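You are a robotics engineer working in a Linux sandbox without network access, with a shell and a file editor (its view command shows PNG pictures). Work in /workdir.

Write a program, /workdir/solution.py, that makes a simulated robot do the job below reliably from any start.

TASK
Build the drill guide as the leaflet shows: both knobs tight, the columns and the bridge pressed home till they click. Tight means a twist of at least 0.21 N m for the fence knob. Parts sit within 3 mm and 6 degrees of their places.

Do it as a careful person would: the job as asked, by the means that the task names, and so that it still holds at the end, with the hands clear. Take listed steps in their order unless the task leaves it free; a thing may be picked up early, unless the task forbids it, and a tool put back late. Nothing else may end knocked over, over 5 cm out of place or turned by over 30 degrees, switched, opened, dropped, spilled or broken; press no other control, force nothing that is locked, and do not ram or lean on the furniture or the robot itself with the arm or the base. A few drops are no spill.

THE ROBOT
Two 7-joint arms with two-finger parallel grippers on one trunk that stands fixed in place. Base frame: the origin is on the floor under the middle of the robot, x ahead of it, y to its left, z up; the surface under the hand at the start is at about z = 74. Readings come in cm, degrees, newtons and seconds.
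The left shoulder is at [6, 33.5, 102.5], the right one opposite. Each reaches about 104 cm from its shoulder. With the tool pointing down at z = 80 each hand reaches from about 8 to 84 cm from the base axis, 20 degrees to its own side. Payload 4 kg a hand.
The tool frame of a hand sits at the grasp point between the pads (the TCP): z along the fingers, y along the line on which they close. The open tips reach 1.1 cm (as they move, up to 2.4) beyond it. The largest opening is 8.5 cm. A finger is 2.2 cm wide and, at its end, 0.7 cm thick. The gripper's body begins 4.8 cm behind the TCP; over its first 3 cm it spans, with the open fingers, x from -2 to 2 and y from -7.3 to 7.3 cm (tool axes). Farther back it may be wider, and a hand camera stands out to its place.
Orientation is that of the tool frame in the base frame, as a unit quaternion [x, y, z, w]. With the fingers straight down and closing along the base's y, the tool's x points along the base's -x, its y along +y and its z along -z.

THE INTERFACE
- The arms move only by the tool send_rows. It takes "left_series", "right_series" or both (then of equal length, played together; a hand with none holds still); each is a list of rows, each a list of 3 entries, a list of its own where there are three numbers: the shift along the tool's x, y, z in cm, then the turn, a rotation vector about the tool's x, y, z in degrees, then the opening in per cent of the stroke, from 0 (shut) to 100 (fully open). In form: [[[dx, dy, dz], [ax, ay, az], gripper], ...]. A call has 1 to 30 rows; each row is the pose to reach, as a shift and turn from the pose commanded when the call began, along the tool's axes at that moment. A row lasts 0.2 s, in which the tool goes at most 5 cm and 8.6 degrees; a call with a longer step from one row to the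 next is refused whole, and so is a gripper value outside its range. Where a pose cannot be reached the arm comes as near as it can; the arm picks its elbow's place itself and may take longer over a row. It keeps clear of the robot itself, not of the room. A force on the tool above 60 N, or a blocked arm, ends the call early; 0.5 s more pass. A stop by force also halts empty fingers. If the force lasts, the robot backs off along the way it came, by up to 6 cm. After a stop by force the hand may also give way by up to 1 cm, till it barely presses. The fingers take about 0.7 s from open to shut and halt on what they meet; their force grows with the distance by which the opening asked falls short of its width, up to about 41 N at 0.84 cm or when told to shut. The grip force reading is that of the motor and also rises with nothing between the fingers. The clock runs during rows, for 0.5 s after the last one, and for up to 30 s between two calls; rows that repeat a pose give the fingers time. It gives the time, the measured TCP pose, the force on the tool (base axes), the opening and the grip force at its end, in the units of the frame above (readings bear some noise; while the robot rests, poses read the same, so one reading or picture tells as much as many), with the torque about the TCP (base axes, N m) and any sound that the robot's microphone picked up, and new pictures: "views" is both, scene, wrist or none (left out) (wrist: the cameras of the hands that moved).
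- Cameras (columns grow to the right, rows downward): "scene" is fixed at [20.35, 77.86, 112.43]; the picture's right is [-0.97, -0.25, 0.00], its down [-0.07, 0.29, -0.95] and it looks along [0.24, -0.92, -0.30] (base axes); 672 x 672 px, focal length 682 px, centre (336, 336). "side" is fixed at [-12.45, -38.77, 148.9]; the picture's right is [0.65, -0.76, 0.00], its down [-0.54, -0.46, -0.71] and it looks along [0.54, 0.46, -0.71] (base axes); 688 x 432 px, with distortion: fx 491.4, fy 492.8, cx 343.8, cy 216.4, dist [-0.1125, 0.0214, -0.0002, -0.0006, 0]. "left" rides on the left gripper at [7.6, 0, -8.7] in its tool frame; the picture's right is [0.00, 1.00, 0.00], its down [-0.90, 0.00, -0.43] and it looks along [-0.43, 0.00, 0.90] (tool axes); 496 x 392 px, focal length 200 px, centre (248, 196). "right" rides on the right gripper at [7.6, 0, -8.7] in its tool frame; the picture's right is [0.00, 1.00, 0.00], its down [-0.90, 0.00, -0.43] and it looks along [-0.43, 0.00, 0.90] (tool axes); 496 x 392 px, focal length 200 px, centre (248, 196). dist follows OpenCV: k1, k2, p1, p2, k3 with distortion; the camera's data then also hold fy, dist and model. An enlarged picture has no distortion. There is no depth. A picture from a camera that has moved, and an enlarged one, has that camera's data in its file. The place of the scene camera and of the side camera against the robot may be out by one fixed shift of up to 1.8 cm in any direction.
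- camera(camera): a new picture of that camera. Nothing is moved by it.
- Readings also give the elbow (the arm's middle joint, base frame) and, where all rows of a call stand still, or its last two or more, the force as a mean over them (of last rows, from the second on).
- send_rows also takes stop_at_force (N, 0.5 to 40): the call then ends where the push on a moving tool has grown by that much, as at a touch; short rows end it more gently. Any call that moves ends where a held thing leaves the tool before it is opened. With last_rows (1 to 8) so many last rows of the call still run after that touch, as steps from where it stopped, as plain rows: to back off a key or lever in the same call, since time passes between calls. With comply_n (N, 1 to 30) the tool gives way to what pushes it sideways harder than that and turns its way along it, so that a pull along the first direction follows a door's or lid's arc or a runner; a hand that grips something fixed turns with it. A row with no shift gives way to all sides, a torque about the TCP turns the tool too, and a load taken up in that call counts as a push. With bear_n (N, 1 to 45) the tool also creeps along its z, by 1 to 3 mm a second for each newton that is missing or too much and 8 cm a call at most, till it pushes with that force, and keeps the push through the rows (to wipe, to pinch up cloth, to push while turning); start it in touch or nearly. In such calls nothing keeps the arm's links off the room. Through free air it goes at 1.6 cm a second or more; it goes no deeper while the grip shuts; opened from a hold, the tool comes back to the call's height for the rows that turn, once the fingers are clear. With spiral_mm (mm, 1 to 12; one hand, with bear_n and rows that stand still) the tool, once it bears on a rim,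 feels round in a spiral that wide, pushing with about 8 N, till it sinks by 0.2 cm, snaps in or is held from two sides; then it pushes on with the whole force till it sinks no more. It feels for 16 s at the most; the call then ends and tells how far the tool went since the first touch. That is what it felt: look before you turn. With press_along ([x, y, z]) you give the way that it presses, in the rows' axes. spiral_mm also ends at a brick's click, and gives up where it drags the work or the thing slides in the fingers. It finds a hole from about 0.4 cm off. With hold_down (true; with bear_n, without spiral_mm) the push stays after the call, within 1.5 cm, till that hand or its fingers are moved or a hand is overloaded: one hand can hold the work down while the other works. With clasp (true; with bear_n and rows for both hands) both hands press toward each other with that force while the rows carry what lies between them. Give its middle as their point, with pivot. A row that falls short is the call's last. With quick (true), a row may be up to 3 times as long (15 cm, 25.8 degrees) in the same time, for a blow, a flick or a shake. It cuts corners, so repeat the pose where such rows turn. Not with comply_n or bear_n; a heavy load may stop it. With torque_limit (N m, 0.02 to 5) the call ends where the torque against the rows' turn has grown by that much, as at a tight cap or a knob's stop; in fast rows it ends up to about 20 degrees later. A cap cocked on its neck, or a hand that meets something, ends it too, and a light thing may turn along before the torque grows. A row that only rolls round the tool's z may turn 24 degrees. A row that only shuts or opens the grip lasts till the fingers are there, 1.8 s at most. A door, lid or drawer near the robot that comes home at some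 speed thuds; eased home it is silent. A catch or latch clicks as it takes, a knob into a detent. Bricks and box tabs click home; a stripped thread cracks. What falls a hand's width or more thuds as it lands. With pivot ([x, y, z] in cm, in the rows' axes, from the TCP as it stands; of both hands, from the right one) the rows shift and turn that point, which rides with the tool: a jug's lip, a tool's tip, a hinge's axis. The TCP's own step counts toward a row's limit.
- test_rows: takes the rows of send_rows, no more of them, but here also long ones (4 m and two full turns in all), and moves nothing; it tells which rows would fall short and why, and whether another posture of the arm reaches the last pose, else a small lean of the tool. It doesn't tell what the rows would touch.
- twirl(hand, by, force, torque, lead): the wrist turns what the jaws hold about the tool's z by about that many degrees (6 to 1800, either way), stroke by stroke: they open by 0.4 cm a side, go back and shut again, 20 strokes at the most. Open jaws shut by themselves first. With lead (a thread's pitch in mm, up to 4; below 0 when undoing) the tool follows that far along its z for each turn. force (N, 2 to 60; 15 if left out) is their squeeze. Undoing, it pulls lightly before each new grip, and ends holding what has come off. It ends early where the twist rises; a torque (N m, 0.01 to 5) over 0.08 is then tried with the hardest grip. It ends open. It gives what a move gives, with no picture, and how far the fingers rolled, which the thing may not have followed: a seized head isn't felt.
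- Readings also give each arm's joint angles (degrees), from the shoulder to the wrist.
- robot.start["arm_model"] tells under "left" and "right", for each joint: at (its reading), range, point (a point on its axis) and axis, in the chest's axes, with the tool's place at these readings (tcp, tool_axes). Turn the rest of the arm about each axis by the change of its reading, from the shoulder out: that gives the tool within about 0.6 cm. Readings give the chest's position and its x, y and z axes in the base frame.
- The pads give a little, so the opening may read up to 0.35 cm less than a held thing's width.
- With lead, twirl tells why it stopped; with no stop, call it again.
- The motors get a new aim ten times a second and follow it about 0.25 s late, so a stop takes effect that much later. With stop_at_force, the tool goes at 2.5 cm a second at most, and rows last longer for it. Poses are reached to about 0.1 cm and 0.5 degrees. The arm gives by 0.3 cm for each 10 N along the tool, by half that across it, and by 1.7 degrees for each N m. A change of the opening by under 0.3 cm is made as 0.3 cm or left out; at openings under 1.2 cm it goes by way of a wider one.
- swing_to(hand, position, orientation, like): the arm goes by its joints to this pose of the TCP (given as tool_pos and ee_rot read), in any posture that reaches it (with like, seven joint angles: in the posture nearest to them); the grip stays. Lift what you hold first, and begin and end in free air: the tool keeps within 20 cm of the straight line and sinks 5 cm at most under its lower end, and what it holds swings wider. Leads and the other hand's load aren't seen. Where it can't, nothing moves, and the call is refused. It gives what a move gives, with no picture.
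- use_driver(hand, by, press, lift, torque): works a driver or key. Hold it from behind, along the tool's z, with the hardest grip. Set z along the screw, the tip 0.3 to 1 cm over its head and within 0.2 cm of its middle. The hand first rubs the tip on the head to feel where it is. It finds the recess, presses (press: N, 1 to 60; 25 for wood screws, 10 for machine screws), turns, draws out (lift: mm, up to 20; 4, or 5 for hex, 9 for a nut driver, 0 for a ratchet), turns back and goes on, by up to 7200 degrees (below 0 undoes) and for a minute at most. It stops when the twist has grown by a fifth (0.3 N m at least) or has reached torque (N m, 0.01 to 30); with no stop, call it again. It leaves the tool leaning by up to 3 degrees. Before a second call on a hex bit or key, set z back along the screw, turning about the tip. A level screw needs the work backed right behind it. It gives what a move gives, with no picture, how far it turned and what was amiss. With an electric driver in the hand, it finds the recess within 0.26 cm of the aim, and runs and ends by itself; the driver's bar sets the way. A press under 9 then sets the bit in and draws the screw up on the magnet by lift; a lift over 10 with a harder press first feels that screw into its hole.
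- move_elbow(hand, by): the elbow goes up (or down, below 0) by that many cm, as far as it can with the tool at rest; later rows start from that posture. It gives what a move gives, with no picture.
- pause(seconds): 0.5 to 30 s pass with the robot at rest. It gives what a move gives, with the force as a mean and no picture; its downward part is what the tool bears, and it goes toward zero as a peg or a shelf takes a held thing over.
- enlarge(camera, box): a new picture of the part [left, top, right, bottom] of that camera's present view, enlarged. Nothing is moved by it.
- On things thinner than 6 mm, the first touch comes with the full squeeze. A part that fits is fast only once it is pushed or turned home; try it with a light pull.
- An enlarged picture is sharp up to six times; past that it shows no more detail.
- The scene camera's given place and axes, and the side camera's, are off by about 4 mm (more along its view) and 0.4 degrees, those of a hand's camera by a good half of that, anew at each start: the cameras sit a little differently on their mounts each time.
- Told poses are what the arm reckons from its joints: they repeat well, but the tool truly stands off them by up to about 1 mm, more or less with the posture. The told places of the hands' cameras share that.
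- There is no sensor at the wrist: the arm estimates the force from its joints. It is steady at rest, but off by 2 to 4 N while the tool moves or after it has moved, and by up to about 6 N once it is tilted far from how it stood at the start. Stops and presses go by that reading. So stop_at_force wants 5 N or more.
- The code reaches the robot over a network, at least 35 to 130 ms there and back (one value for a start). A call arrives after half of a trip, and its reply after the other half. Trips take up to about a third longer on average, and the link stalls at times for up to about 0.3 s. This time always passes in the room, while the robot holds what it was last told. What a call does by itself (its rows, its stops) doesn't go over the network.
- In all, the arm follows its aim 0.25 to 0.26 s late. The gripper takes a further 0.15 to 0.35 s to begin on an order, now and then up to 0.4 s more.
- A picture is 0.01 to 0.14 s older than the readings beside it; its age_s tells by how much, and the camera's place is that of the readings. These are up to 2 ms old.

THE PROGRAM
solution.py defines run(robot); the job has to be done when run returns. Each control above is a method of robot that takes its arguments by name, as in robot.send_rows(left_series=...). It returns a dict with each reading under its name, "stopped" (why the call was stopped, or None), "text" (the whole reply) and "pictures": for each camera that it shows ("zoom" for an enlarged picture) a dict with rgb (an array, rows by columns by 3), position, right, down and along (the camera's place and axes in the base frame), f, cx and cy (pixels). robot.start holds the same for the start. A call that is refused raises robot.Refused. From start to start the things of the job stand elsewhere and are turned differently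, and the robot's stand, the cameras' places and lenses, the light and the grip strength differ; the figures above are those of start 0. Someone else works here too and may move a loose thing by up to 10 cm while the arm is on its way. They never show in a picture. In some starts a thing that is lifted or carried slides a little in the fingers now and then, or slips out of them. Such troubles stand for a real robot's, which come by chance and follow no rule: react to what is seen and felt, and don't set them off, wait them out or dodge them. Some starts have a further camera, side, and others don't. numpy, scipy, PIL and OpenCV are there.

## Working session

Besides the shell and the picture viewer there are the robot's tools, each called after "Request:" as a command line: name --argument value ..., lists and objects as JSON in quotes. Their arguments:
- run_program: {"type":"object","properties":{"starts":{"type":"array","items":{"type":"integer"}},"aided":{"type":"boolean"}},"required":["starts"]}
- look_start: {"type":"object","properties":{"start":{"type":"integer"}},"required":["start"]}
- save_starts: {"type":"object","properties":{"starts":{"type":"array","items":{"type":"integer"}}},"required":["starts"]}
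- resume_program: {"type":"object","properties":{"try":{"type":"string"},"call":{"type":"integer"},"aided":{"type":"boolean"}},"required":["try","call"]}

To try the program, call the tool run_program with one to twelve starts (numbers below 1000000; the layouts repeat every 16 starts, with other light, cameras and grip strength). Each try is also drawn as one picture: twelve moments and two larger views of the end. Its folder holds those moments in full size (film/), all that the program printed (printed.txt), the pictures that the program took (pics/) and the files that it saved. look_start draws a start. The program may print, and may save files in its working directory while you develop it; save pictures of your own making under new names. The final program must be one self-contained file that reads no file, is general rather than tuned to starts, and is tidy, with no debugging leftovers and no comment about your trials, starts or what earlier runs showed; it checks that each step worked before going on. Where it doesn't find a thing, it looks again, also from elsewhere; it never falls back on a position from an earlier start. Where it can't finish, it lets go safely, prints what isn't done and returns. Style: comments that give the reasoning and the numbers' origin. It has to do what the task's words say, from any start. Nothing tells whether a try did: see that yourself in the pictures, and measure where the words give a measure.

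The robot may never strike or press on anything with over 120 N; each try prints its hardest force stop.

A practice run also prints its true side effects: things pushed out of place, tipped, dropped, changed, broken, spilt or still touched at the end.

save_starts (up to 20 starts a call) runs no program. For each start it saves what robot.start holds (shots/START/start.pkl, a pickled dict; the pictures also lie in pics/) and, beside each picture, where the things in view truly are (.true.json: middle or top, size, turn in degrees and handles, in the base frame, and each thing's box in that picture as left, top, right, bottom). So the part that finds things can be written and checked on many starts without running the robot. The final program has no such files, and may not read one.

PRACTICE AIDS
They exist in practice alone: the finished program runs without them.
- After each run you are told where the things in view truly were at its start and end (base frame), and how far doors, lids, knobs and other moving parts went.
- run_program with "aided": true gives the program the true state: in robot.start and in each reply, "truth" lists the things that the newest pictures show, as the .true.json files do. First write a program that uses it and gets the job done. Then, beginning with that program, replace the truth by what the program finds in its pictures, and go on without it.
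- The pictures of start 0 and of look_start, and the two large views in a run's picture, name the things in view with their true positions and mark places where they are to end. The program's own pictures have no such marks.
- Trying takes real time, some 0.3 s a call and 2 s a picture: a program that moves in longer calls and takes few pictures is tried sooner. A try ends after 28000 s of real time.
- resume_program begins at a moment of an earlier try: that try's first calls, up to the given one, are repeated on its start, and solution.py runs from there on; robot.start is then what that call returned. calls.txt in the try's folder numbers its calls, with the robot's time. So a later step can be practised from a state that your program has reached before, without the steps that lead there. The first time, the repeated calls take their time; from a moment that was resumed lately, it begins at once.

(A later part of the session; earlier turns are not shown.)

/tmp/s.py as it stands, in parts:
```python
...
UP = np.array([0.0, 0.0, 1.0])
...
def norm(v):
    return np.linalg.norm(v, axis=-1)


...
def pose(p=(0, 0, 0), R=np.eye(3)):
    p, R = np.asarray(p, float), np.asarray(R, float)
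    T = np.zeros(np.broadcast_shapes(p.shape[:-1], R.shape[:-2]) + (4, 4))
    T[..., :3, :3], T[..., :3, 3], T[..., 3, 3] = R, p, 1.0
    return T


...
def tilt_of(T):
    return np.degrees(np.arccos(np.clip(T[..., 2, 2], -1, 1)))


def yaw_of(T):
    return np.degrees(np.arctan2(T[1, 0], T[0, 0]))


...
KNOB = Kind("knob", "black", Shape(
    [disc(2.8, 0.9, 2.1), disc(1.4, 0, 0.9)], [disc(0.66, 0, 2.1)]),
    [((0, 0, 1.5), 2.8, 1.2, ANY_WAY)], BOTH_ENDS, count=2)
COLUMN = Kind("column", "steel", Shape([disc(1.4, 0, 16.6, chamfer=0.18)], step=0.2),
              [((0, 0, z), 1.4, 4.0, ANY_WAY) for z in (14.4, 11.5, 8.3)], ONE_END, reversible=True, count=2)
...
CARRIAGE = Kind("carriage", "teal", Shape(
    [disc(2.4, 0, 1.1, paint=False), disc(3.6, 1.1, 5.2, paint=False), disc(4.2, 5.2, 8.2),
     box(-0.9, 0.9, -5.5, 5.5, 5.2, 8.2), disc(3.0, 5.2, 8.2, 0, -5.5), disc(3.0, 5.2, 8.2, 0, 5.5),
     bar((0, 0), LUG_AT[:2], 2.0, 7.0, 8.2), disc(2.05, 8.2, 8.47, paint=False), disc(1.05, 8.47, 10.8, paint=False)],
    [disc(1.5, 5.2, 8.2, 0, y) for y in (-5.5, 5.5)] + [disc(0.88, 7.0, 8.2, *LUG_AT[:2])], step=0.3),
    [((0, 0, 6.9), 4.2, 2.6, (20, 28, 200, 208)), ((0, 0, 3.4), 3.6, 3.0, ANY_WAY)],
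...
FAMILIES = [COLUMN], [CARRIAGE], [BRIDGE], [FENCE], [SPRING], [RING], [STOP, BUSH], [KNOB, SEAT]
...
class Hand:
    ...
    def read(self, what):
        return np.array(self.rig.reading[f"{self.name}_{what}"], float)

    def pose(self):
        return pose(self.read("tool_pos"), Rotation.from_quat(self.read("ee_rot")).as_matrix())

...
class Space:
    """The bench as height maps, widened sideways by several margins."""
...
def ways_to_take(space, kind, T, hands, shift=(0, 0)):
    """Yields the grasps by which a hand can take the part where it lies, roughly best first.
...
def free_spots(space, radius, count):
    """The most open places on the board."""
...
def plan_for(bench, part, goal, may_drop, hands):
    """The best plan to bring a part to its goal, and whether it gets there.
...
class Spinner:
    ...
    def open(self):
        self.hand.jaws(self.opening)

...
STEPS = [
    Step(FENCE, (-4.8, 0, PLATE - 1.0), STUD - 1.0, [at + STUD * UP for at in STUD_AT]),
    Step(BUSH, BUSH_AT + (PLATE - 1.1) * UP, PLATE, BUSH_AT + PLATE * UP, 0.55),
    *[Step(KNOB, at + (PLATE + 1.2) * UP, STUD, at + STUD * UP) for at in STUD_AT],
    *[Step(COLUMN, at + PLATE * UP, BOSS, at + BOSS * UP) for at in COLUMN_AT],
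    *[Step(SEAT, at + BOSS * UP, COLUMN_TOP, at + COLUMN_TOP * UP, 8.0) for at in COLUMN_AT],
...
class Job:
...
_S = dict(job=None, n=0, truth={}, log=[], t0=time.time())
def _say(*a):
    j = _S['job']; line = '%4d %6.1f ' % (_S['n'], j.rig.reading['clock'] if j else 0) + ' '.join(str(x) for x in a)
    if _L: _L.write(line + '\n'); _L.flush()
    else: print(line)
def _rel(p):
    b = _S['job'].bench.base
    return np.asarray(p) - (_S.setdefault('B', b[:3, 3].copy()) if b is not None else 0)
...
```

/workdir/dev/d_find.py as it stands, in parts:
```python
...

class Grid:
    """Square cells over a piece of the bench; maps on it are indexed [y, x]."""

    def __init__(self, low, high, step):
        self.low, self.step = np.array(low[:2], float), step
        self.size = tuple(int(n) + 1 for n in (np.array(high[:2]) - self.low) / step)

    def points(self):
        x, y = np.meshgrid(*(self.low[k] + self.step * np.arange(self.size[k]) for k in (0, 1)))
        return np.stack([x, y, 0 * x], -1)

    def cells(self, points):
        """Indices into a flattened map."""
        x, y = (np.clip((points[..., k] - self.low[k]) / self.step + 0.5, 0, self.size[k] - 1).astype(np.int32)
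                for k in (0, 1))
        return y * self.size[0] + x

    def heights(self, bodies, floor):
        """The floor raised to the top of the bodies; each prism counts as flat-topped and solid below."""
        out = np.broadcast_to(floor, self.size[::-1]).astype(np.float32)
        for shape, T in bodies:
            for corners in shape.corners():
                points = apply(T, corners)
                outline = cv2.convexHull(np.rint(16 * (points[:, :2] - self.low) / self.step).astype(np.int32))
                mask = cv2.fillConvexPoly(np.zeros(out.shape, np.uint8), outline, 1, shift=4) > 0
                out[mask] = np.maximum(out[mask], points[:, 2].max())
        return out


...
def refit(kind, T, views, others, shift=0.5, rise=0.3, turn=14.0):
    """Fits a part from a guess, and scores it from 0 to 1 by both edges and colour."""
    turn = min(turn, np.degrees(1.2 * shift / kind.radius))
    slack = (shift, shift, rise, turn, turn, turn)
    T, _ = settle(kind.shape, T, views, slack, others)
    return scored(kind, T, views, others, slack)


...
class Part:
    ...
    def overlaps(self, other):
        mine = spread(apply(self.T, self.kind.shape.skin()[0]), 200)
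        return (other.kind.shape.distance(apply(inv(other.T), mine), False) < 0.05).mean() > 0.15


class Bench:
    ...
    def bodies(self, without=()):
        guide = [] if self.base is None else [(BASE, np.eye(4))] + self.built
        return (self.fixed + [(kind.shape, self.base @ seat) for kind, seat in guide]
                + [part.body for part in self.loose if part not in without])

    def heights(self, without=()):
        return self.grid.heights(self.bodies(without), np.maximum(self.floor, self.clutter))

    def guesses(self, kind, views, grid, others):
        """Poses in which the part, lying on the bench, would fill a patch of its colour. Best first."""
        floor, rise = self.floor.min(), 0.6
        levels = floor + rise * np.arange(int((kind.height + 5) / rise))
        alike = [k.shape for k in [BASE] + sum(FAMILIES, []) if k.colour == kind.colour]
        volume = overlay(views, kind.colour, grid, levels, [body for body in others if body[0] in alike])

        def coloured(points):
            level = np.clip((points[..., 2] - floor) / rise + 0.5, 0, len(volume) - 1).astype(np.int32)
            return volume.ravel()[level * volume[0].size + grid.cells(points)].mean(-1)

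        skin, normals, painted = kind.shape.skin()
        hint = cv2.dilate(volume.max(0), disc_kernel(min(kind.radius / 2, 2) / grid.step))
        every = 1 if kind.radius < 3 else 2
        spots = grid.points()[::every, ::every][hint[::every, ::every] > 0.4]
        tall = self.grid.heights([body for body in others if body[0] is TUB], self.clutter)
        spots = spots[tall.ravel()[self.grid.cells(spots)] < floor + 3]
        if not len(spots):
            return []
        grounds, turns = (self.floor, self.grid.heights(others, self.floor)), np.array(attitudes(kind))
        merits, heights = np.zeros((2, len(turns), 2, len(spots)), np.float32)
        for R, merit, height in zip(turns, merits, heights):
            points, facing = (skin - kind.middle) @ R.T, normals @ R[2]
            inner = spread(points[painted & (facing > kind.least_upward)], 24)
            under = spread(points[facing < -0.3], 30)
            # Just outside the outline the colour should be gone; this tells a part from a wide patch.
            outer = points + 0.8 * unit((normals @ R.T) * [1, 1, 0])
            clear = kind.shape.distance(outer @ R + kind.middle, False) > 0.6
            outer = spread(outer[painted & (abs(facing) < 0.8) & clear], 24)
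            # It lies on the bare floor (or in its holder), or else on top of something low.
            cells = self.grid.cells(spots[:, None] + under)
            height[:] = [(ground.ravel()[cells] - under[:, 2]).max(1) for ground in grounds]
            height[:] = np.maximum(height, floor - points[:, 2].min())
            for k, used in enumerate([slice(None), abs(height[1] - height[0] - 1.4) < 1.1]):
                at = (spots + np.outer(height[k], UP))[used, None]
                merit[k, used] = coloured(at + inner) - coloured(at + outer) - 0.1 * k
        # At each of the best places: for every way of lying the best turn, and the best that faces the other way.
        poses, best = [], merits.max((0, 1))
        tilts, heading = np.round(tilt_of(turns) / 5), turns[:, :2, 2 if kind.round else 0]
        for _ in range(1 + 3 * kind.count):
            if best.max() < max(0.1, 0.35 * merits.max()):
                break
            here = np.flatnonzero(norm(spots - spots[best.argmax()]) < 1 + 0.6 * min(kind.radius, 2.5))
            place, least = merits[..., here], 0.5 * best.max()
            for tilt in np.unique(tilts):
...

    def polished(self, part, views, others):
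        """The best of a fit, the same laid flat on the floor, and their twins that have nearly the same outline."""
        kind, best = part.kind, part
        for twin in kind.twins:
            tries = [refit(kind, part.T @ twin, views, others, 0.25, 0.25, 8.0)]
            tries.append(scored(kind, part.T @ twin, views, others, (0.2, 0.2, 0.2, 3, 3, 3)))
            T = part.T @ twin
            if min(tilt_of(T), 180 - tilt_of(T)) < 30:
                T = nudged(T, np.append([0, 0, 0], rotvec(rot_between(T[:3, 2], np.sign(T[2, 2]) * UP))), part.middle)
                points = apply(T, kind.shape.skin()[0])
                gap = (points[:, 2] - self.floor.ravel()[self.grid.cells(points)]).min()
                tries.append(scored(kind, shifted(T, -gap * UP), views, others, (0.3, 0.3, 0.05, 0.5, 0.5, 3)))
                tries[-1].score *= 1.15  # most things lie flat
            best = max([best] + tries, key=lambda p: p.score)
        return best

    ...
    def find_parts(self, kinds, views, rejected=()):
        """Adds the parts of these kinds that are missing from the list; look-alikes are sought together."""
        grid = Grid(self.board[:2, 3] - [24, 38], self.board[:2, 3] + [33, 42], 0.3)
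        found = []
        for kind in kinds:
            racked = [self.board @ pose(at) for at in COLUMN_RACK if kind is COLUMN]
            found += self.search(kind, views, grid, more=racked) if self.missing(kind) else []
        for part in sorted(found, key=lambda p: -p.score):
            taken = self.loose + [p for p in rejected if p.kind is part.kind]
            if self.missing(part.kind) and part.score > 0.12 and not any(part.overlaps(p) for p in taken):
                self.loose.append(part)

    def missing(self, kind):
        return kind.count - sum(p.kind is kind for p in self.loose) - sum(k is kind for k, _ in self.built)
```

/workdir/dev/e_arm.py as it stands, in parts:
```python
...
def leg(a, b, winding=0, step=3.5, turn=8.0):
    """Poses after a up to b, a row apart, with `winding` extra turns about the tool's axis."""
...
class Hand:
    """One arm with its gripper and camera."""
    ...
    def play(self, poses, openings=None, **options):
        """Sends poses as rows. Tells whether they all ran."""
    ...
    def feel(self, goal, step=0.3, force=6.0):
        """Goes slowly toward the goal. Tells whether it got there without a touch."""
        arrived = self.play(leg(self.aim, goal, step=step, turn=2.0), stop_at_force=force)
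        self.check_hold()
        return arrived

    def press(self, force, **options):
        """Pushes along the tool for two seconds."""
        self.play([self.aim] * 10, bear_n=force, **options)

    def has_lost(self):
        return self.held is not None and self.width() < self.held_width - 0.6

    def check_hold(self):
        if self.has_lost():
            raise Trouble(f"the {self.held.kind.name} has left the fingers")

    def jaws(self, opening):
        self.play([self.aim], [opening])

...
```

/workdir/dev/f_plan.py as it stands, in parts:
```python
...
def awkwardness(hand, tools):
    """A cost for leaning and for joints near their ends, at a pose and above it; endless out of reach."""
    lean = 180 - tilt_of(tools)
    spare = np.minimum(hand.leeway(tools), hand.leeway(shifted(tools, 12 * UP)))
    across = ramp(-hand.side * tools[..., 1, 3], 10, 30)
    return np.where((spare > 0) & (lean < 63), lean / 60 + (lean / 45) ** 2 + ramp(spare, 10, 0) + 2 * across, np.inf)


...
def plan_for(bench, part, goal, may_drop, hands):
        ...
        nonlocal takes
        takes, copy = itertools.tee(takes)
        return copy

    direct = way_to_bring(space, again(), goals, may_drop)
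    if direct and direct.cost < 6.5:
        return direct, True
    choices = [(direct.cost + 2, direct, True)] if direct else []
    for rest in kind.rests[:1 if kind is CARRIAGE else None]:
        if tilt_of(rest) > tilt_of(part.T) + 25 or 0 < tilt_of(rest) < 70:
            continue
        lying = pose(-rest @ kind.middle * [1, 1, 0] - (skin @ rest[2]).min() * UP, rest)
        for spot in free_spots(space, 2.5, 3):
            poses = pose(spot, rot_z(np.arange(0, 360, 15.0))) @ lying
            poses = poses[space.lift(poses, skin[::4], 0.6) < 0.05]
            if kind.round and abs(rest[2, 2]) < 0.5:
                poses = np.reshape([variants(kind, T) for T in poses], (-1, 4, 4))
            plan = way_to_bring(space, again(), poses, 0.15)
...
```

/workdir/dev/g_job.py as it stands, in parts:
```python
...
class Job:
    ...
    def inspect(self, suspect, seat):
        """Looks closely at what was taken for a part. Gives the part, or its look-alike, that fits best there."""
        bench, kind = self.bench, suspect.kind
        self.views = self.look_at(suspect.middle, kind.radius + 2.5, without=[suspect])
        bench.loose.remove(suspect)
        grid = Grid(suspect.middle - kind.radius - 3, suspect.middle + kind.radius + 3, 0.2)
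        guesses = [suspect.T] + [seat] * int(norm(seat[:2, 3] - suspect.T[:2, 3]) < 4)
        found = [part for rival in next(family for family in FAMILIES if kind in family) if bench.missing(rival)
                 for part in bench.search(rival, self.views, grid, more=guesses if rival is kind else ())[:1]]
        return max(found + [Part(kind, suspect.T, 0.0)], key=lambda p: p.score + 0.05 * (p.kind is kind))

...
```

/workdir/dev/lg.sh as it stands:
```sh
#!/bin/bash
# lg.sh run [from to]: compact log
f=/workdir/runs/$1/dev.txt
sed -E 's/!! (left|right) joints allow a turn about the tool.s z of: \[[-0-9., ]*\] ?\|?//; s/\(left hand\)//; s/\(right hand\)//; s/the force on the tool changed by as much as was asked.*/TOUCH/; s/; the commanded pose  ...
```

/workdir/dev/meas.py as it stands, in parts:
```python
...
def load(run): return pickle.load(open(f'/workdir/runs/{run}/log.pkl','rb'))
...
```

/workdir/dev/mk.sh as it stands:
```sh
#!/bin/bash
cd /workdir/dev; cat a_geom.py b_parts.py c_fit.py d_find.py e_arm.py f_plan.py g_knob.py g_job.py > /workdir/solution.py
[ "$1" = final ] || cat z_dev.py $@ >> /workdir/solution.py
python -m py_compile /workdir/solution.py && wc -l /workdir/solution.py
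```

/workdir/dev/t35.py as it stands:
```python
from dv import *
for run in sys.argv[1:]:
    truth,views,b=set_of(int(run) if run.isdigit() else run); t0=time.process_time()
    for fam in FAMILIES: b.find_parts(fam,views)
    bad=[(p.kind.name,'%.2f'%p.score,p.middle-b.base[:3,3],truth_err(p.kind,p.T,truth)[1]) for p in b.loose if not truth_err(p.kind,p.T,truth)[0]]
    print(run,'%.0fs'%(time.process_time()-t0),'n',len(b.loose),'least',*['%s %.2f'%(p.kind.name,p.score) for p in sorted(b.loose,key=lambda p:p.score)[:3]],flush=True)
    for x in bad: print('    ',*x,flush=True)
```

View /tmp/v.png

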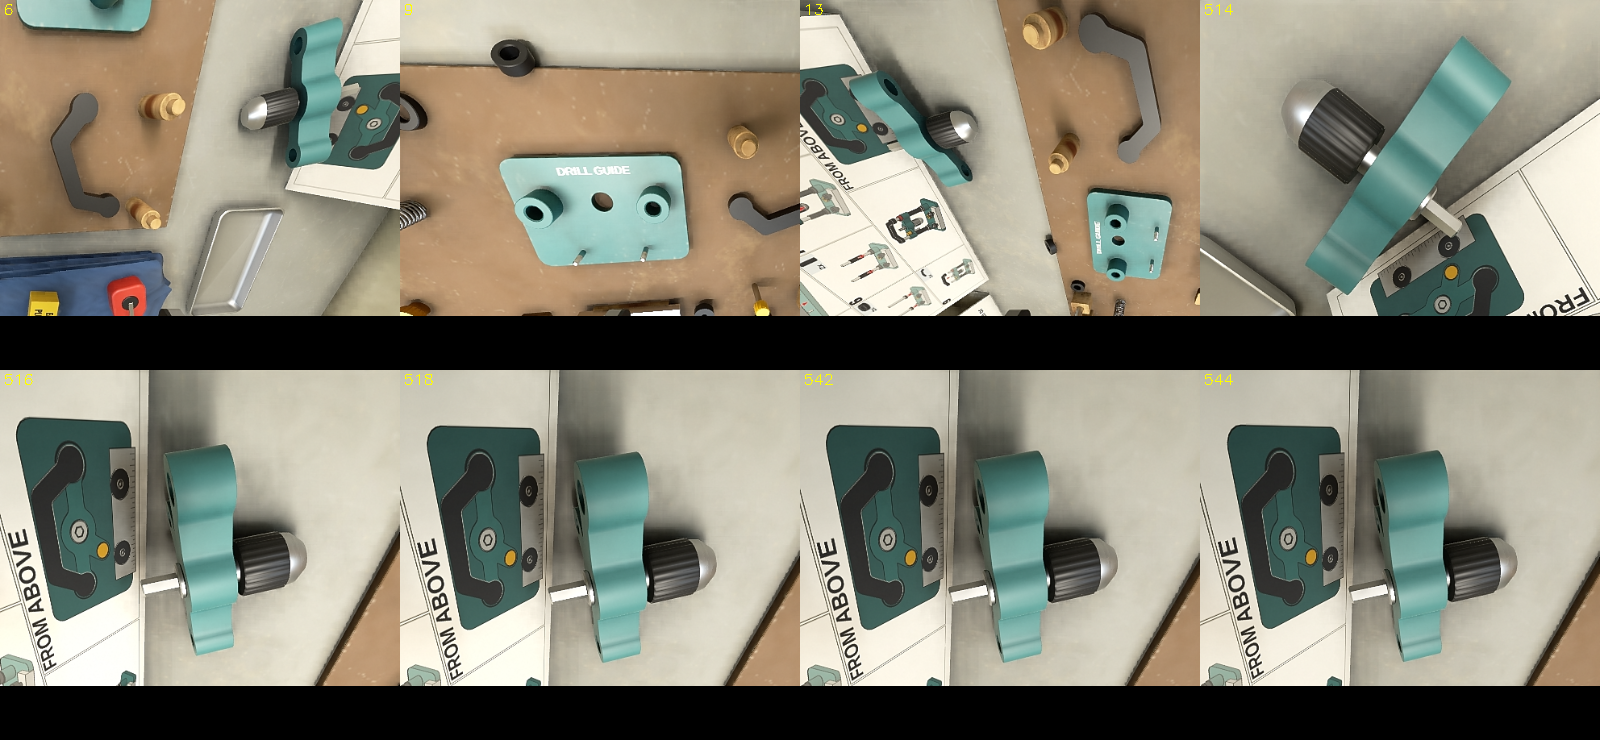

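```bash
cd /workdir/dev; export OMP_NUM_THREADS=1; cat >> dv.py <<'E'
KINDS={k.name:k for k in sum(FAMILIES,[])}
def load_job(f):
    d=pickle.load(open(f,'rb'))
    class R: start=d['start']
    job=Job(R()); b=job.bench
    b.base,b.board,b.floor,b.clutter=d['base'],d['board'],d['floor'],d['clutter']
    b.fixed=[(globals()[n],T) for n,T in d['fixed']]; b.loose=[Part(KINDS[n],T,s) for n,T,s in d['loose']]; b.built=[(KINDS[n],T) for n,T in d['built']]
    return job
def show_plan(job,part,p,direct):
    B=job.bench.base[:3,3]
    print(part.kind.name,p.hand.name,direct,'cost %.1f w %.1f gap %.2f drop %.1f lean %.0f %.0f'%(p.cost,p.width,p.gap,p.drop,180-tilt_of(part.T@p.grasp),180-tilt_of(p.goal@p.grasp)),'tcp in part',p.grasp[:3,3],'goal',p.goal[:3,3]-B,'tilt %.0f yaw %.0f'%(tilt_of(p.goal),yaw_of(p.goal)),flush=True)
def chain(job,part,step):
    for _ in range(4):
        t0=time.process_time()
        try: p,direct=plan_for(job.bench,part,job.bench.base@step.start,step.may_drop,[(h,0) for h in job.hands])
        except Trouble as e: print(e); return
        print('%.0fs'%(time.process_time()-t0),end=' '); show_plan(job,part,p,direct)
        if direct: return
        part.T=p.goal
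E
cat > t38.py <<'E'
from dv import *
job=load_job('cache/B51.pkl'); b=job.bench
part=next(p for p in b.loose if p.kind is CARRIAGE); step=next(s for s in STEPS if s.kind is CARRIAGE)
sp=Space(b,[part])
for i,p in enumerate(ways_to_take(sp,CARRIAGE,part.T,[(h,0) for h in job.hands])):
    if i<3 or i%12==0: print(i,p.hand.name,'%.1f'%p.cost,p.width,p.gap,'lean %.0f'%(180-tilt_of(part.T@p.grasp)),'to axis %.0f'%(180-tilt_of(p.grasp)),p.grasp[:3,3])
print(free_spots(sp,2.5,6)-b.base[:3,3])
chain(job,part,step)
E
python t38.py
```

```text
0 right 0.8 3.6 0.8 lean 2 to axis 75 [1.77 0.47 3.89]
1 right 0.8 3.6 0.8 lean 2 to axis 75 [1.56 0.42 3.83]
2 right 0.8 3.6 0.8 lean 2 to axis 75 [1.28 0.34 3.76]
12 right 1.1 3.6 0.8 lean 14 to axis 82 [1.88 0.   3.65]
24 right 1.2 3.6 0.8 lean 15 to axis 90 [0.84 0.23 3.4 ]
36 right 1.4 3.6 0.8 lean 12 to axis 75 [0.96 0.   3.19]
48 right 1.4 3.6 0.8 lean 23 to axis 90 [1.78 1.03 3.4 ]
60 right 1.5 3.6 0.8 lean 27 to axis 75 [ 1.56 -0.42  3.83]
72 right 1.6 3.6 0.8 lean 19 to axis 90 [ 1.67 -0.    3.4 ]
84 right 1.6 3.6 0.8 lean 15 to axis 90 [1.33 0.36 2.95]
96 right 1.7 3.6 0.8 lean 19 to axis 90 [1.89 0.   3.85]
108 right 1.8 3.6 0.8 lean 19 to axis 90 [1.67 0.   2.95]
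120 right 2.3 3.6 0.35 lean 28 to axis 82 [ 1.6  -0.43  3.62]
132 right 5.7 3.6 0.25 lean 19 to axis 90 [ 0.87 -0.    3.4 ]
144 right 1.8 3.6 0.8 lean 12 to axis 75 [ 1.98 -0.    3.93]
156 right 1.9 3.6 0.8 lean 23 to axis 90 [1.45 0.84 2.95]
168 right 1.9 3.6 0.8 lean 2 to axis 75 [1.97 0.53 3.12]
180 right 1.9 3.6 0.8 lean 8 to axis 82 [0.89 0.24 3.07]
192 right 2.0 3.6 0.8 lean 15 to axis 90 [1.62 0.43 2.6 ]
204 right 2.1 3.6 0.8 lean 2 to axis 75 [1.84 0.49 2.77]
216 right 2.6 3.6 0.8 lean 19 to axis 90 [ 1.37 -0.    2.95]
228 right 2.8 3.6 0.35 lean 14 to axis 68 [0.98 0.   3.32]
240 right 6.1 3.6 0.25 lean 14 to axis 82 [0.97 0.   2.72]
252 right 2.1 3.6 0.8 lean 23 to axis 90 [1.78 1.03 3.4 ]
264 right 2.2 3.6 0.8 lean 31 to axis 90 [ 1.83 -0.49  3.85]
276 left 2.2 3.6 0.8 lean 26 to axis 98 [1.36 0.   3.22]
288 right 2.2 3.6 0.8 lean 2 to axis 75 [2.07 0.56 3.98]
300 left 2.2 3.6 0.8 lean 28 to axis 82 [ 1.81 -0.49  3.65]
312 right 2.3 3.6 0.8 lean 28 to axis 98 [1.62 0.94 3.15]
324 right 2.3 3.6 0.8 lean 22 to axis 98 [1.97 0.53 3.13]
336 left 2.9 3.6 0.8 lean 26 to axis 98 [ 2.03 -0.    3.13]
348 right 4.9 3.6 0.3 lean 35 to axis 98 [ 1.91 -0.51  2.69]
360 right 2.3 3.6 0.8 lean 28 to axis 98 [1.57 0.91 2.71]
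372 right 2.3 3.6 0.8 lean 12 to axis 75 [ 1.05 -0.    2.85]
384 right 2.4 3.6 0.8 lean 15 to axis 90 [1.62 0.43 2.3 ]
396 right 2.4 3.6 0.8 lean 8 to axis 82 [2.13 0.57 3.69]
408 right 2.5 3.6 0.8 lean 12 to axis 75 [2.19 0.   3.16]
420 left 2.5 3.6 0.8 lean 32 to axis 105 [1.62 0.   2.97]
432 right 3.0 3.6 0.8 lean 19 to axis 90 [ 1.89 -0.    2.6 ]
444 right 3.2 3.6 0.35 lean 19 to axis 90 [1.37 0.   2.3 ]
456 left 2.5 3.6 0.8 lean 26 to axis 98 [1.93 0.   3.6 ]
468 left 2.6 3.6 0.8 lean 26 to axis 98 [1.6  0.   2.74]
480 right 2.6 3.6 0.8 lean 26 to axis 98 [1.55 0.   2.39]
492 right 2.7 3.6 0.8 lean 23 to axis 90 [1.45 0.84 2.3 ]
504 right 2.7 3.6 0.8 lean 22 to axis 98 [1.54 0.41 2.74]
516 right 2.7 3.6 0.8 lean 14 to axis 82 [ 2.02 -0.    2.56]
528 left 3.2 3.6 0.8 lean 26 to axis 98 [ 1.6  -0.    2.74]
540 right 4.6 3.6 0.3 lean 31 to axis 90 [ 1.83 -0.49  2.6 ]
552 right 6.8 3.6 0.25 lean 17 to axis 75 [0.91 0.52 2.85]
564 right 2.8 3.6 0.8 lean 28 to axis 82 [ 2.07 -0.55  2.87]
576 right 2.8 3.6 0.8 lean 22 to axis 98 [2.02 0.54 3.58]
588 right 2.9 3.6 0.8 lean 8 to axis 68 [1.19 0.32 2.72]
600 right 2.9 3.6 0.8 lean 23 to axis 90 [1.78 1.03 2.6 ]
612 left 3.5 3.6 0.35 lean 31 to axis 90 [ 1.62 -0.43  3.85]
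624 right 5.4 3.6 0.3 lean 35 to axis 98 [ 1.86 -0.5   2.34]
636 left 7.0 3.6 0.25 lean 32 to axis 105 [ 1.5  -0.    2.53]
648 left 3.1 3.6 0.8 lean 26 to axis 98 [2.2  0.   3.11]
660 right 3.1 3.6 0.8 lean 26 to axis 98 [1.51 0.   2.09]
672 right 3.1 3.6 0.8 lean 15 to axis 90 [0.84 0.23 2.3 ]
684 right 3.2 3.6 0.8 lean 14 to axis 68 [2.05 0.   3.39]
696 left 4.3 3.6 0.35 lean 31 to axis 90 [ 1.83 -0.49  2.95]
708 right 7.2 3.6 0.25 lean 26 to axis 98 [ 1.73 -0.    2.06]
720 right 3.2 3.6 0.8 lean 19 to axis 82 [1.75 1.01 2.56]
732 right 3.2 3.6 0.8 lean 28 to axis 98 [1.86 1.07 2.66]
744 right 3.3 3.6 0.8 lean 23 to axis 90 [1.78 1.03 2.3 ]
756 left 3.8 3.6 0.8 lean 26 to axis 98 [ 2.14 -0.    2.66]
768 right 5.9 3.6 0.3 lean 32 to axis 105 [ 1.94 -0.    3.34]
780 left 3.5 3.6 0.8 lean 26 to axis 98 [2.1  0.   2.32]
792 left 3.5 3.6 0.8 lean 26 to axis 98 [1.51 0.   2.09]
804 right 4.2 3.6 0.8 lean 39 to axis 112 [1.72 0.   2.2 ]
816 right 6.3 3.6 0.3 lean 46 to axis 120 [1.64 0.   2.45]
828 right 8.2 3.6 0.25 lean 39 to axis 112 [1.1  0.   2.46]
840 left 3.9 3.6 0.8 lean 39 to axis 112 [2.07 0.   3.03]
852 left 4.6 3.6 0.35 lean 31 to axis 90 [ 1.98 -0.53  2.3 ]
864 left 7.8 3.6 0.25 lean 39 to axis 112 [ 1.92 -0.    3.09]
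876 left 8.0 3.6 0.25 lean 39 to axis 112 [ 2.07 -0.    3.03]
888 left 8.6 3.6 0.25 lean 32 to axis 105 [ 1.33 -0.    1.9 ]
900 left 4.2 3.6 0.8 lean 45 to axis 120 [1.4  0.37 2.56]
912 left 6.7 3.6 0.3 lean 27 to axis 75 [ 1.56 -0.42  2.69]
924 left 8.3 3.6 0.25 lean 46 to axis 120 [1.38 0.   1.68]
936 left 4.4 3.6 0.8 lean 52 to axis 128 [1.7  0.46 2.05]
948 right 5.0 3.6 0.8 lean 39 to axis 112 [1.63 0.   1.53]
960 left 5.2 3.6 0.8 lean 45 to axis 120 [1.72 0.46 2.37]
972 left 8.5 3.6 0.25 lean 46 to axis 120 [ 2.   -0.    2.76]
984 left 4.9 3.6 0.8 lean 45 to axis 120 [1.33 0.36 1.68]
996 left 5.4 3.6 0.8 lean 52 to axis 128 [1.23 0.33 1.41]
1008 left 5.2 3.6 0.8 lean 45 to axis 120 [1.33 0.36 1.34]
1020 left 5.8 3.6 0.8 lean 60 to axis 135 [1.6  0.43 2.38]
1032 left 9.3 3.6 0.25 lean 54 to axis 128 [1.99 0.   2.88]
[[ -7.97  20.53  -0.06]
 [ -6.62  15.58  -0.06]
 [-12.47  22.78  -0.06]
 [-11.27 -10.37  -0.06]
 [ -7.07 -23.57  -0.06]
 [ -6.77 -13.37  -0.06]]
the carriage lies where the fingers can't get at it
```

```bash
cd /workdir/dev; export OMP_NUM_THREADS=1; python - <<'E'
def sub(f,a,b):
    s=open(f).read(); assert s.count(a)==1,(f,a,s.count(a)); open(f,'w').write(s.replace(a,b))
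sub('f_plan.py','(lean < 63)','(lean < 78)')
sub('f_plan.py','''    for rest in kind.rests[:1 if kind is CARRIAGE else None]:
''','''    for rest in kind.rests[:3]:
''')
s=open('d_find.py').read()
a=s.index('        # At each of the best places'); b=s.index('    def polished')
s=s[:a]+'''        # At each place: for every way of lying the best turn, and the best that faces the other way.
        best = merits.max((0, 1))
        tilts, heading = np.round(tilt_of(turns) / 5), turns[:, :2, 2 if kind.round else 0]
        while best.max() > max(0.1, 0.3 * merits.max()):
            here = np.flatnonzero(norm(spots - spots[best.argmax()]) < 1 + 0.6 * min(kind.radius, 2.5))
            poses, place, least = [], merits[..., here], 0.5 * best.max()
            for tilt in np.unique(tilts):
                left = tilts == tilt
                while left.any() and place[left].max() > least:
                    turn, k, spot = np.unravel_index((place * left[:, None, None]).argmax(), place.shape)
                    at = spots[here[spot]] + heights[turn, k, here[spot]] * UP
                    poses.append(pose(at - turns[turn] @ kind.middle, turns[turn]))
                    left &= heading @ heading[turn] < -0.01
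            yield poses
            best[norm(spots - spots[best.argmax()]) < min(kind.radius, 2.5) + 0.6] = 0

    def search(self, kind, views, grid, wanted=1, likely=()):
        """The places on the grid where the views might show such a part, best first.

        It goes from the likely poses on to ever fainter patches, till the wanted number fit beyond doubt.
        """
        others, found, places = self.bodies(), [], []
        batches = itertools.chain([likely], self.guesses(kind, views, grid, others))
        for poses in itertools.islice(batches, 6 + 4 * wanted):
            fits = [refit(kind, T, views, others) for T in poses]
            found += fits + [self.polished(part, views, others)
                             for part in sorted(fits, key=lambda p: -p.score)[:1] if part.score > 0.1]
            places = []
            for part in sorted(found, key=lambda p: -p.score):
                if not any(part.overlaps(other) for other in places):
                    places.append(part)
            if sum(part.score > PLAIN for part in places) >= wanted:
                break
        return places

'''+s[b:]
s=s.replace('''"""Poses in which the part, lying on the bench, would fill a patch of its colour. Best first."""''','''"""Yields, place by place and best first, poses in which the part would fill a patch of its colour."""''')
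s=s.replace('''        if not len(spots):
            return []
''','''        if not len(spots):
            return
''')
s=s.replace('''found += self.search(kind, views, grid, more=racked) if self.missing(kind) else []''','''found += self.search(kind, views, grid, sum(map(self.missing, kinds)), racked) if self.missing(kind) else []''')
s=s.replace('''class Grid:''','''PLAIN = 0.42  # parts score 0.35 to 0.8 in the pictures, and other things under 0.3


class Grid:''',1)
open('d_find.py','w').write(s)
sub('g_job.py','more=guesses if rival is kind else ())','likely=guesses if rival is kind else ())')
E
sed -i '/^for i,p in/,+1d' t38.py; python t38.py; (python t35.py 021_start35 021_start36 021_start39 021_start41 026_start48 16 17 18 19 20 21 22 23 > /tmp/a.txt &  python t35.py 026_start49 026_start50 026_start51 026_start53 026_start56 24 25 26 27 28 29 30 31 > /tmp/b.txt; wait); cat /tmp/a.txt /tmp/b.txt
```

```text
[[ -7.97  20.53  -0.06]
 [ -6.62  15.58  -0.06]
 [-12.47  22.78  -0.06]
 [-11.27 -10.37  -0.06]
 [ -7.07 -23.57  -0.06]
 [ -6.77 -13.37  -0.06]]
18s carriage right False cost 6.1 w 3.6 gap 0.80 drop 0.0 lean 8 68 tcp in part [1.39 0.37 3.51] goal [-7.96 20.17 -0.06] tilt 0 yaw -45
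0s carriage left True cost 0.0 w 4.2 gap 0.80 drop 0.0 lean 0 0 tcp in part [0.  0.  7.1] goal [ 1.5  -0.03  5.6 ] tilt 0 yaw -1
Still running in the background as job /tmp/bash_jobs.1000/8a727dabee33 (pid 640).
```

```bash
sleep 45; cat /tmp/a.txt /tmp/b.txt
```

```text
021_start35 66s n 14 least column 0.40 column 0.44 carriage 0.44
021_start36 66s n 14 least spring seat 0.42 fence 0.43 column 0.43
021_start39 77s n 14 least bush 0.40 column 0.42 spring 0.43
021_start41 65s n 14 least spring seat 0.33 knob 0.35 column 0.42
026_start48 56s n 14 least column 0.39 spring seat 0.46 depth stop 0.49
16 46s n 14 least column 0.42 spring seat 0.45 column 0.49
     stop ring 0.52 [-1.03 30.12 -0.41] -- [ 0.25  0.21 -0.51] tilt  48/ 41
17 59s n 14 least column 0.44 spring seat 0.48 bush 0.48
18 60s n 14 least spring seat 0.40 column 0.47 spring 0.50
19 81s n 14 least spring 0.40 carriage 0.40 column 0.41
     column 0.41 [-1.84 33.32 -0.6 ] -- [-10.81   8.33  -8.9 ] tilt  90/  0
026_start49 63s n 14 least column 0.46 spring seat 0.48 spring seat 0.52
026_start50 60s n 14 least column 0.39 spring seat 0.46 column 0.47
026_start51 84s n 14 least carriage 0.30 column 0.42 spring seat 0.43
     carriage 0.30 [ 25.23 -13.63   1.84] -- [1.93 0.82 1.02] tilt 105/ 75 yaw  170/-168
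026_start53 63s n 14 least bush 0.39 spring 0.41 column 0.43
026_start56 65s n 14 least spring seat 0.36 column 0.41 spring 0.46
24 57s n 14 least spring seat 0.34 column 0.43 carriage 0.45
25 78s n 14 least spring seat 0.29 knob 0.31 column 0.38
26 56s n 14 least spring 0.32 spring 0.33 column 0.35
     column 0.37 [-24.49 -29.31  -0.44] -- [-33.4  -47.78  -8.74] tilt  86/  0
     column 0.35 [21.14 -8.46 -0.05] -- [ 12.23 -26.93  -8.35] tilt  90/  0
27 64s n 14 least depth stop 0.40 column 0.41 column 0.45
```

```bash
cd /workdir/dev; pkill -f t35.py; grep -l "left the fingers" ../runs/02[16]*/dev.txt; grep -h "TROUBLE.*left the fingers" ../runs/02[16]*/dev.txt; ./lg.sh 026_start51 | grep -B12 -A12 "met something" | cut -c1-200; ./lg.sh 026_start53 | grep -B6 -A4 -E "TROUBLE" | grep -v " \. [lr] " | cut -c1-200
```

```text
../runs/021_start39/dev.txt
  87  184.4 TROUBLE travel the bush has left the fingers
 100  215.9 TROUBLE travel the bush has left the fingers
 132  288.6 TROUBLE travel the knob has left the fingers
 443 725.9 scored sits 1 0.59 shift [-0.01 -0.01 -0.08] turn 2.4 ERR [ 0. 0.05 -0.06] tilt 2/0
 443 725.9 sits spring seat True 
 443 725.9 >> do spring seat
 444 725.9 . l 10 [11.02 15.44 9.63] F [2.2, -0.9, 0.5] Mz -0.05 w 3.64 0.1 [19, 52, 12, 64, -24, 77, -42] 
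 446 728.9 . l 18 [10.02 12.78 9.63] F [1.2, -0.8, -0.4] Mz 0.31 w 3.64 0.1 [30, 53, -1, 61, 14, 77, 43] 
 447 733.3 inspect spring seat [ 9.84 14.23 0.5 ] tilt 0 yaw 18 score 0.67 ERR [ 0.01 -0.04 0.01] tilt 0/0 from [ 9.68 14.36 0.47] 0.54 
 447 733.3 plan_for left True cost 2.0 gap 0.80 drop 7.2 lean 0 0 held [0. 0. 1.97] goal [1.73 5.52 3.81] 0 
 448 733.3 . l 9 [ 9.85 14.28 5.51] F [1.0, -0.7, -0.5] Mz 0.2 w 4.32 0.1 [23, 47, 0, 80, 0, 52, 19] 
 449 736.8 scored take 1 0.61 shift [-0.04 0.04 0.01] turn 0.3 ERR [-0.03 0. 0.02] tilt 0/0
 449 736.8 fit take 3 shift [0. 0.01 0.03] turn [ 0.28 -0.03 0.01] support 0.60 ERR [ 0.02 -0.02 0.03] tilt 0/0
 450 736.8 . l 2 [ 9.86 14.28 5.53] F [1.0, -0.6, -0.5] Mz 0.2 w 4.32 0.0 [23, 47, 0, 80, 0, 52, 19] 
 451 737.9 . l 8 {'saf': 6.0} [ 9.86 14.23 5.18] F [1.7, -1.1, 1.6] Mz 0.11 w 4.32 0.0 [23, 47, 0, 80, 0, 51, 19] stopped in row 3 : TOUCH
 451 739.2 TROUBLE take the fingers met something on their way to the spring seat
 451 739.2 >> recover
 452 739.2 . l 7 [10.65 12.79 9.67] F [1.1, -0.6, -0.5] Mz 0.11 w 4.32 0.1 [29, 57, 0, 52, 8, 85, 29] 
 454 741.4 . l 17 [ 8.19 14.21 9.69] F [1.2, -0.2, 0.1] Mz 0.23 w 4.32 0.1 [12, 37, -24, 101, 43, 35, 115] 
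 455 745.5 inspect spring seat [ 9.83 14.3 0.51] tilt 0 yaw 15 score 0.57 ERR [0.01 0.04 0.03] tilt 0/0 from [ 9.84 14.24 0.52] 0.67 
 455 745.5 plan_for left True cost 1.4 gap 0.80 drop 7.2 lean 0 0 held [0. 0. 1.97] goal [1.73 5.52 3.81] 0 
 456 745.5 . l 13 [ 9.83 14.33 5.45] F [1.8, -1.5, -0.8] Mz 0.06 w 4.32 0.0 [14, 48, -14, 80, 13, 52, 72] 
 457 749.7 scored take 1 0.56 shift [-0.01 0. 0.01] turn 0.3 ERR [0. 0.04 0.04] tilt 0/0
 457 749.7 fit take 3 shift [-0.01 -0.01 0.03] turn [-0.22 -0.12 -0. ] support 0.64 ERR [0. 0.03 0.05] tilt 0/0
 458 749.7 . l 2 [ 9.85 14.32 5.49] F [1.7, -1.5, -0.8] Mz 0.07 w 4.32 0.1 [14, 48, -14, 80, 13, 52, 72] 
 459 750.9 . l 8 {'saf': 6.0} [ 9.84 14.25 2.49] F [2.2, -0.7, -0.6] Mz 0.27 w 4.32 0.1 [15, 51, -14, 81, 14, 49, 72] 
 460 753.0 . l 1 [ 9.84 14.25 2.49] F [2.2, -0.6, -0.5] Mz 0.27 w 2.72 42.4 [15, 51, -14, 81, 14, 49, 72] 
 461 754.4 . l 2 [ 9.89 14.26 4.51] F [1.6, -0.6, 0.7] Mz -0.02 w 2.72 43.0 [14, 49, -14, 80, 14, 51, 72] 
 43 97.6 inspect fence [-14.84 -0.05 1.81] tilt 0 yaw 0 score 0.64 ERR [-0.01 0.02 -0.04] tilt 0/0 from [-14.87 -0.12 1.78] 0.58 
 43 97.6 plan_for left True cost 0.4 gap 0.80 drop 0.0 lean 0 0 held [ 0.08 -0.05 1.85] goal [-4.8 -0.01 0.2 ] 0 
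 45 104.2 scored take 1 0.04 shift [-0.05 -0.03 -0. ] turn 0.6 ERR [2.05 3. 0.06] tilt 1/4
 45 104.2 TROUBLE take the fence is no longer where it was seen
 45 104.2 >> recover
 49 111.1 inspect fence [-17.05 -3.08 1.59] tilt 0 yaw -1 score 0.51 ERR [-0.12 -0.01 -0.15] tilt 0/4 from [-14.84 -0.05 1.81] 0.64 (3s)
--
 477 782.6 scored sits 1 0.56 shift [ 0.02 -0.03 -0.14] turn 0.4 ERR [-0.03 0.01 -0.14] tilt 0/0
 477 782.6 sits spring seat True 
 477 782.6 >> do spring seat
 481 791.2 inspect spring seat [-11.75 42.1 0.25] tilt 108 yaw -9 score 0.63 ERR [-23.26 30.59 -0.26] tilt 108/0 from [-16.63 40.98 0.55] 0.71 
 481 791.2 TROUBLE plan_for the spring seat lies where the fingers can't get at it
 481 791.2 >> recover
 485 804.3 inspect spring seat [-11.73 44.7 0.54] tilt 84 yaw 21 score 0.26 ERR [-23.25 33.19 0.04] tilt 84/0 from [-11.75 42.1 0.25] 0.63 
```

```bash
cd /workdir/dev; python - <<'E'
def sub(f,a,b):
    s=open(f).read(); assert s.count(a)==1,(f,a,s.count(a)); open(f,'w').write(s.replace(a,b))
sub('e_arm.py','''        """Goes slowly toward the goal. Tells whether it got there without a touch."""
        arrived = self.play(leg(self.aim, goal, step=step, turn=2.0), stop_at_force=force)
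        self.check_hold()
        return arrived
''','''        """Goes slowly toward the goal. Tells whether it got there without a touch.

        The force reading may jump in free air, so a touch counts once it has come twice at the same place.
        """
        stop = np.full(3, np.inf)
        for _ in range(4):
            arrived = self.play(leg(self.aim, goal, step=step, turn=2.0), stop_at_force=force)
            self.check_hold()
            if arrived or norm(self.aim[:3, 3] - stop) < 0.12:
                break
            stop = self.aim[:3, 3]
        return arrived
''')
sub('d_find.py','''sum(part.score > PLAIN for part in places)''','''sum(part.score > (0.25 if kind is COLUMN and poses is likely else PLAIN) for part in places)''')
E
cat > x_drop.py <<'E'
STEPS[:] = [s for s in STEPS if s.kind is not KNOB]
_fly = Hand.fly; _D = dict(done=set(), rng=None)
def _dropfly(self, poses, openings=None):
    j = _S['job']
    if _D['rng'] is None: _D['rng'] = np.random.default_rng(int(abs(j.rig.robot.start['left_tool_pos'][0] * 1000 + j.rig.robot.start['right_tool_pos'][1] * 77)))
    key = len(j.bench.built)
    if self.held and len(poses) > 5 and key not in _D['done']:
        _D['done'].add(key)
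        if _D['rng'].random() < (1 if self.held.kind is COLUMN else 0.6):
            n = max(2, int(len(poses) * _D['rng'].uniform(0.35, 1.0))); w = self.held_width + 1.0
            _say('DROP', self.held.kind.name, _rel(poses[n - 1][:3, 3]))
            self.play(poses[:n]); self.jaws(w); self.play([self.aim] * 2); self.jaws(0.0); self.check_hold()
    _fly(self, poses, openings)
Hand.fly = _dropfly
E
./mk.sh x_drop.py
```

```text
2245 /workdir/solution.py
```

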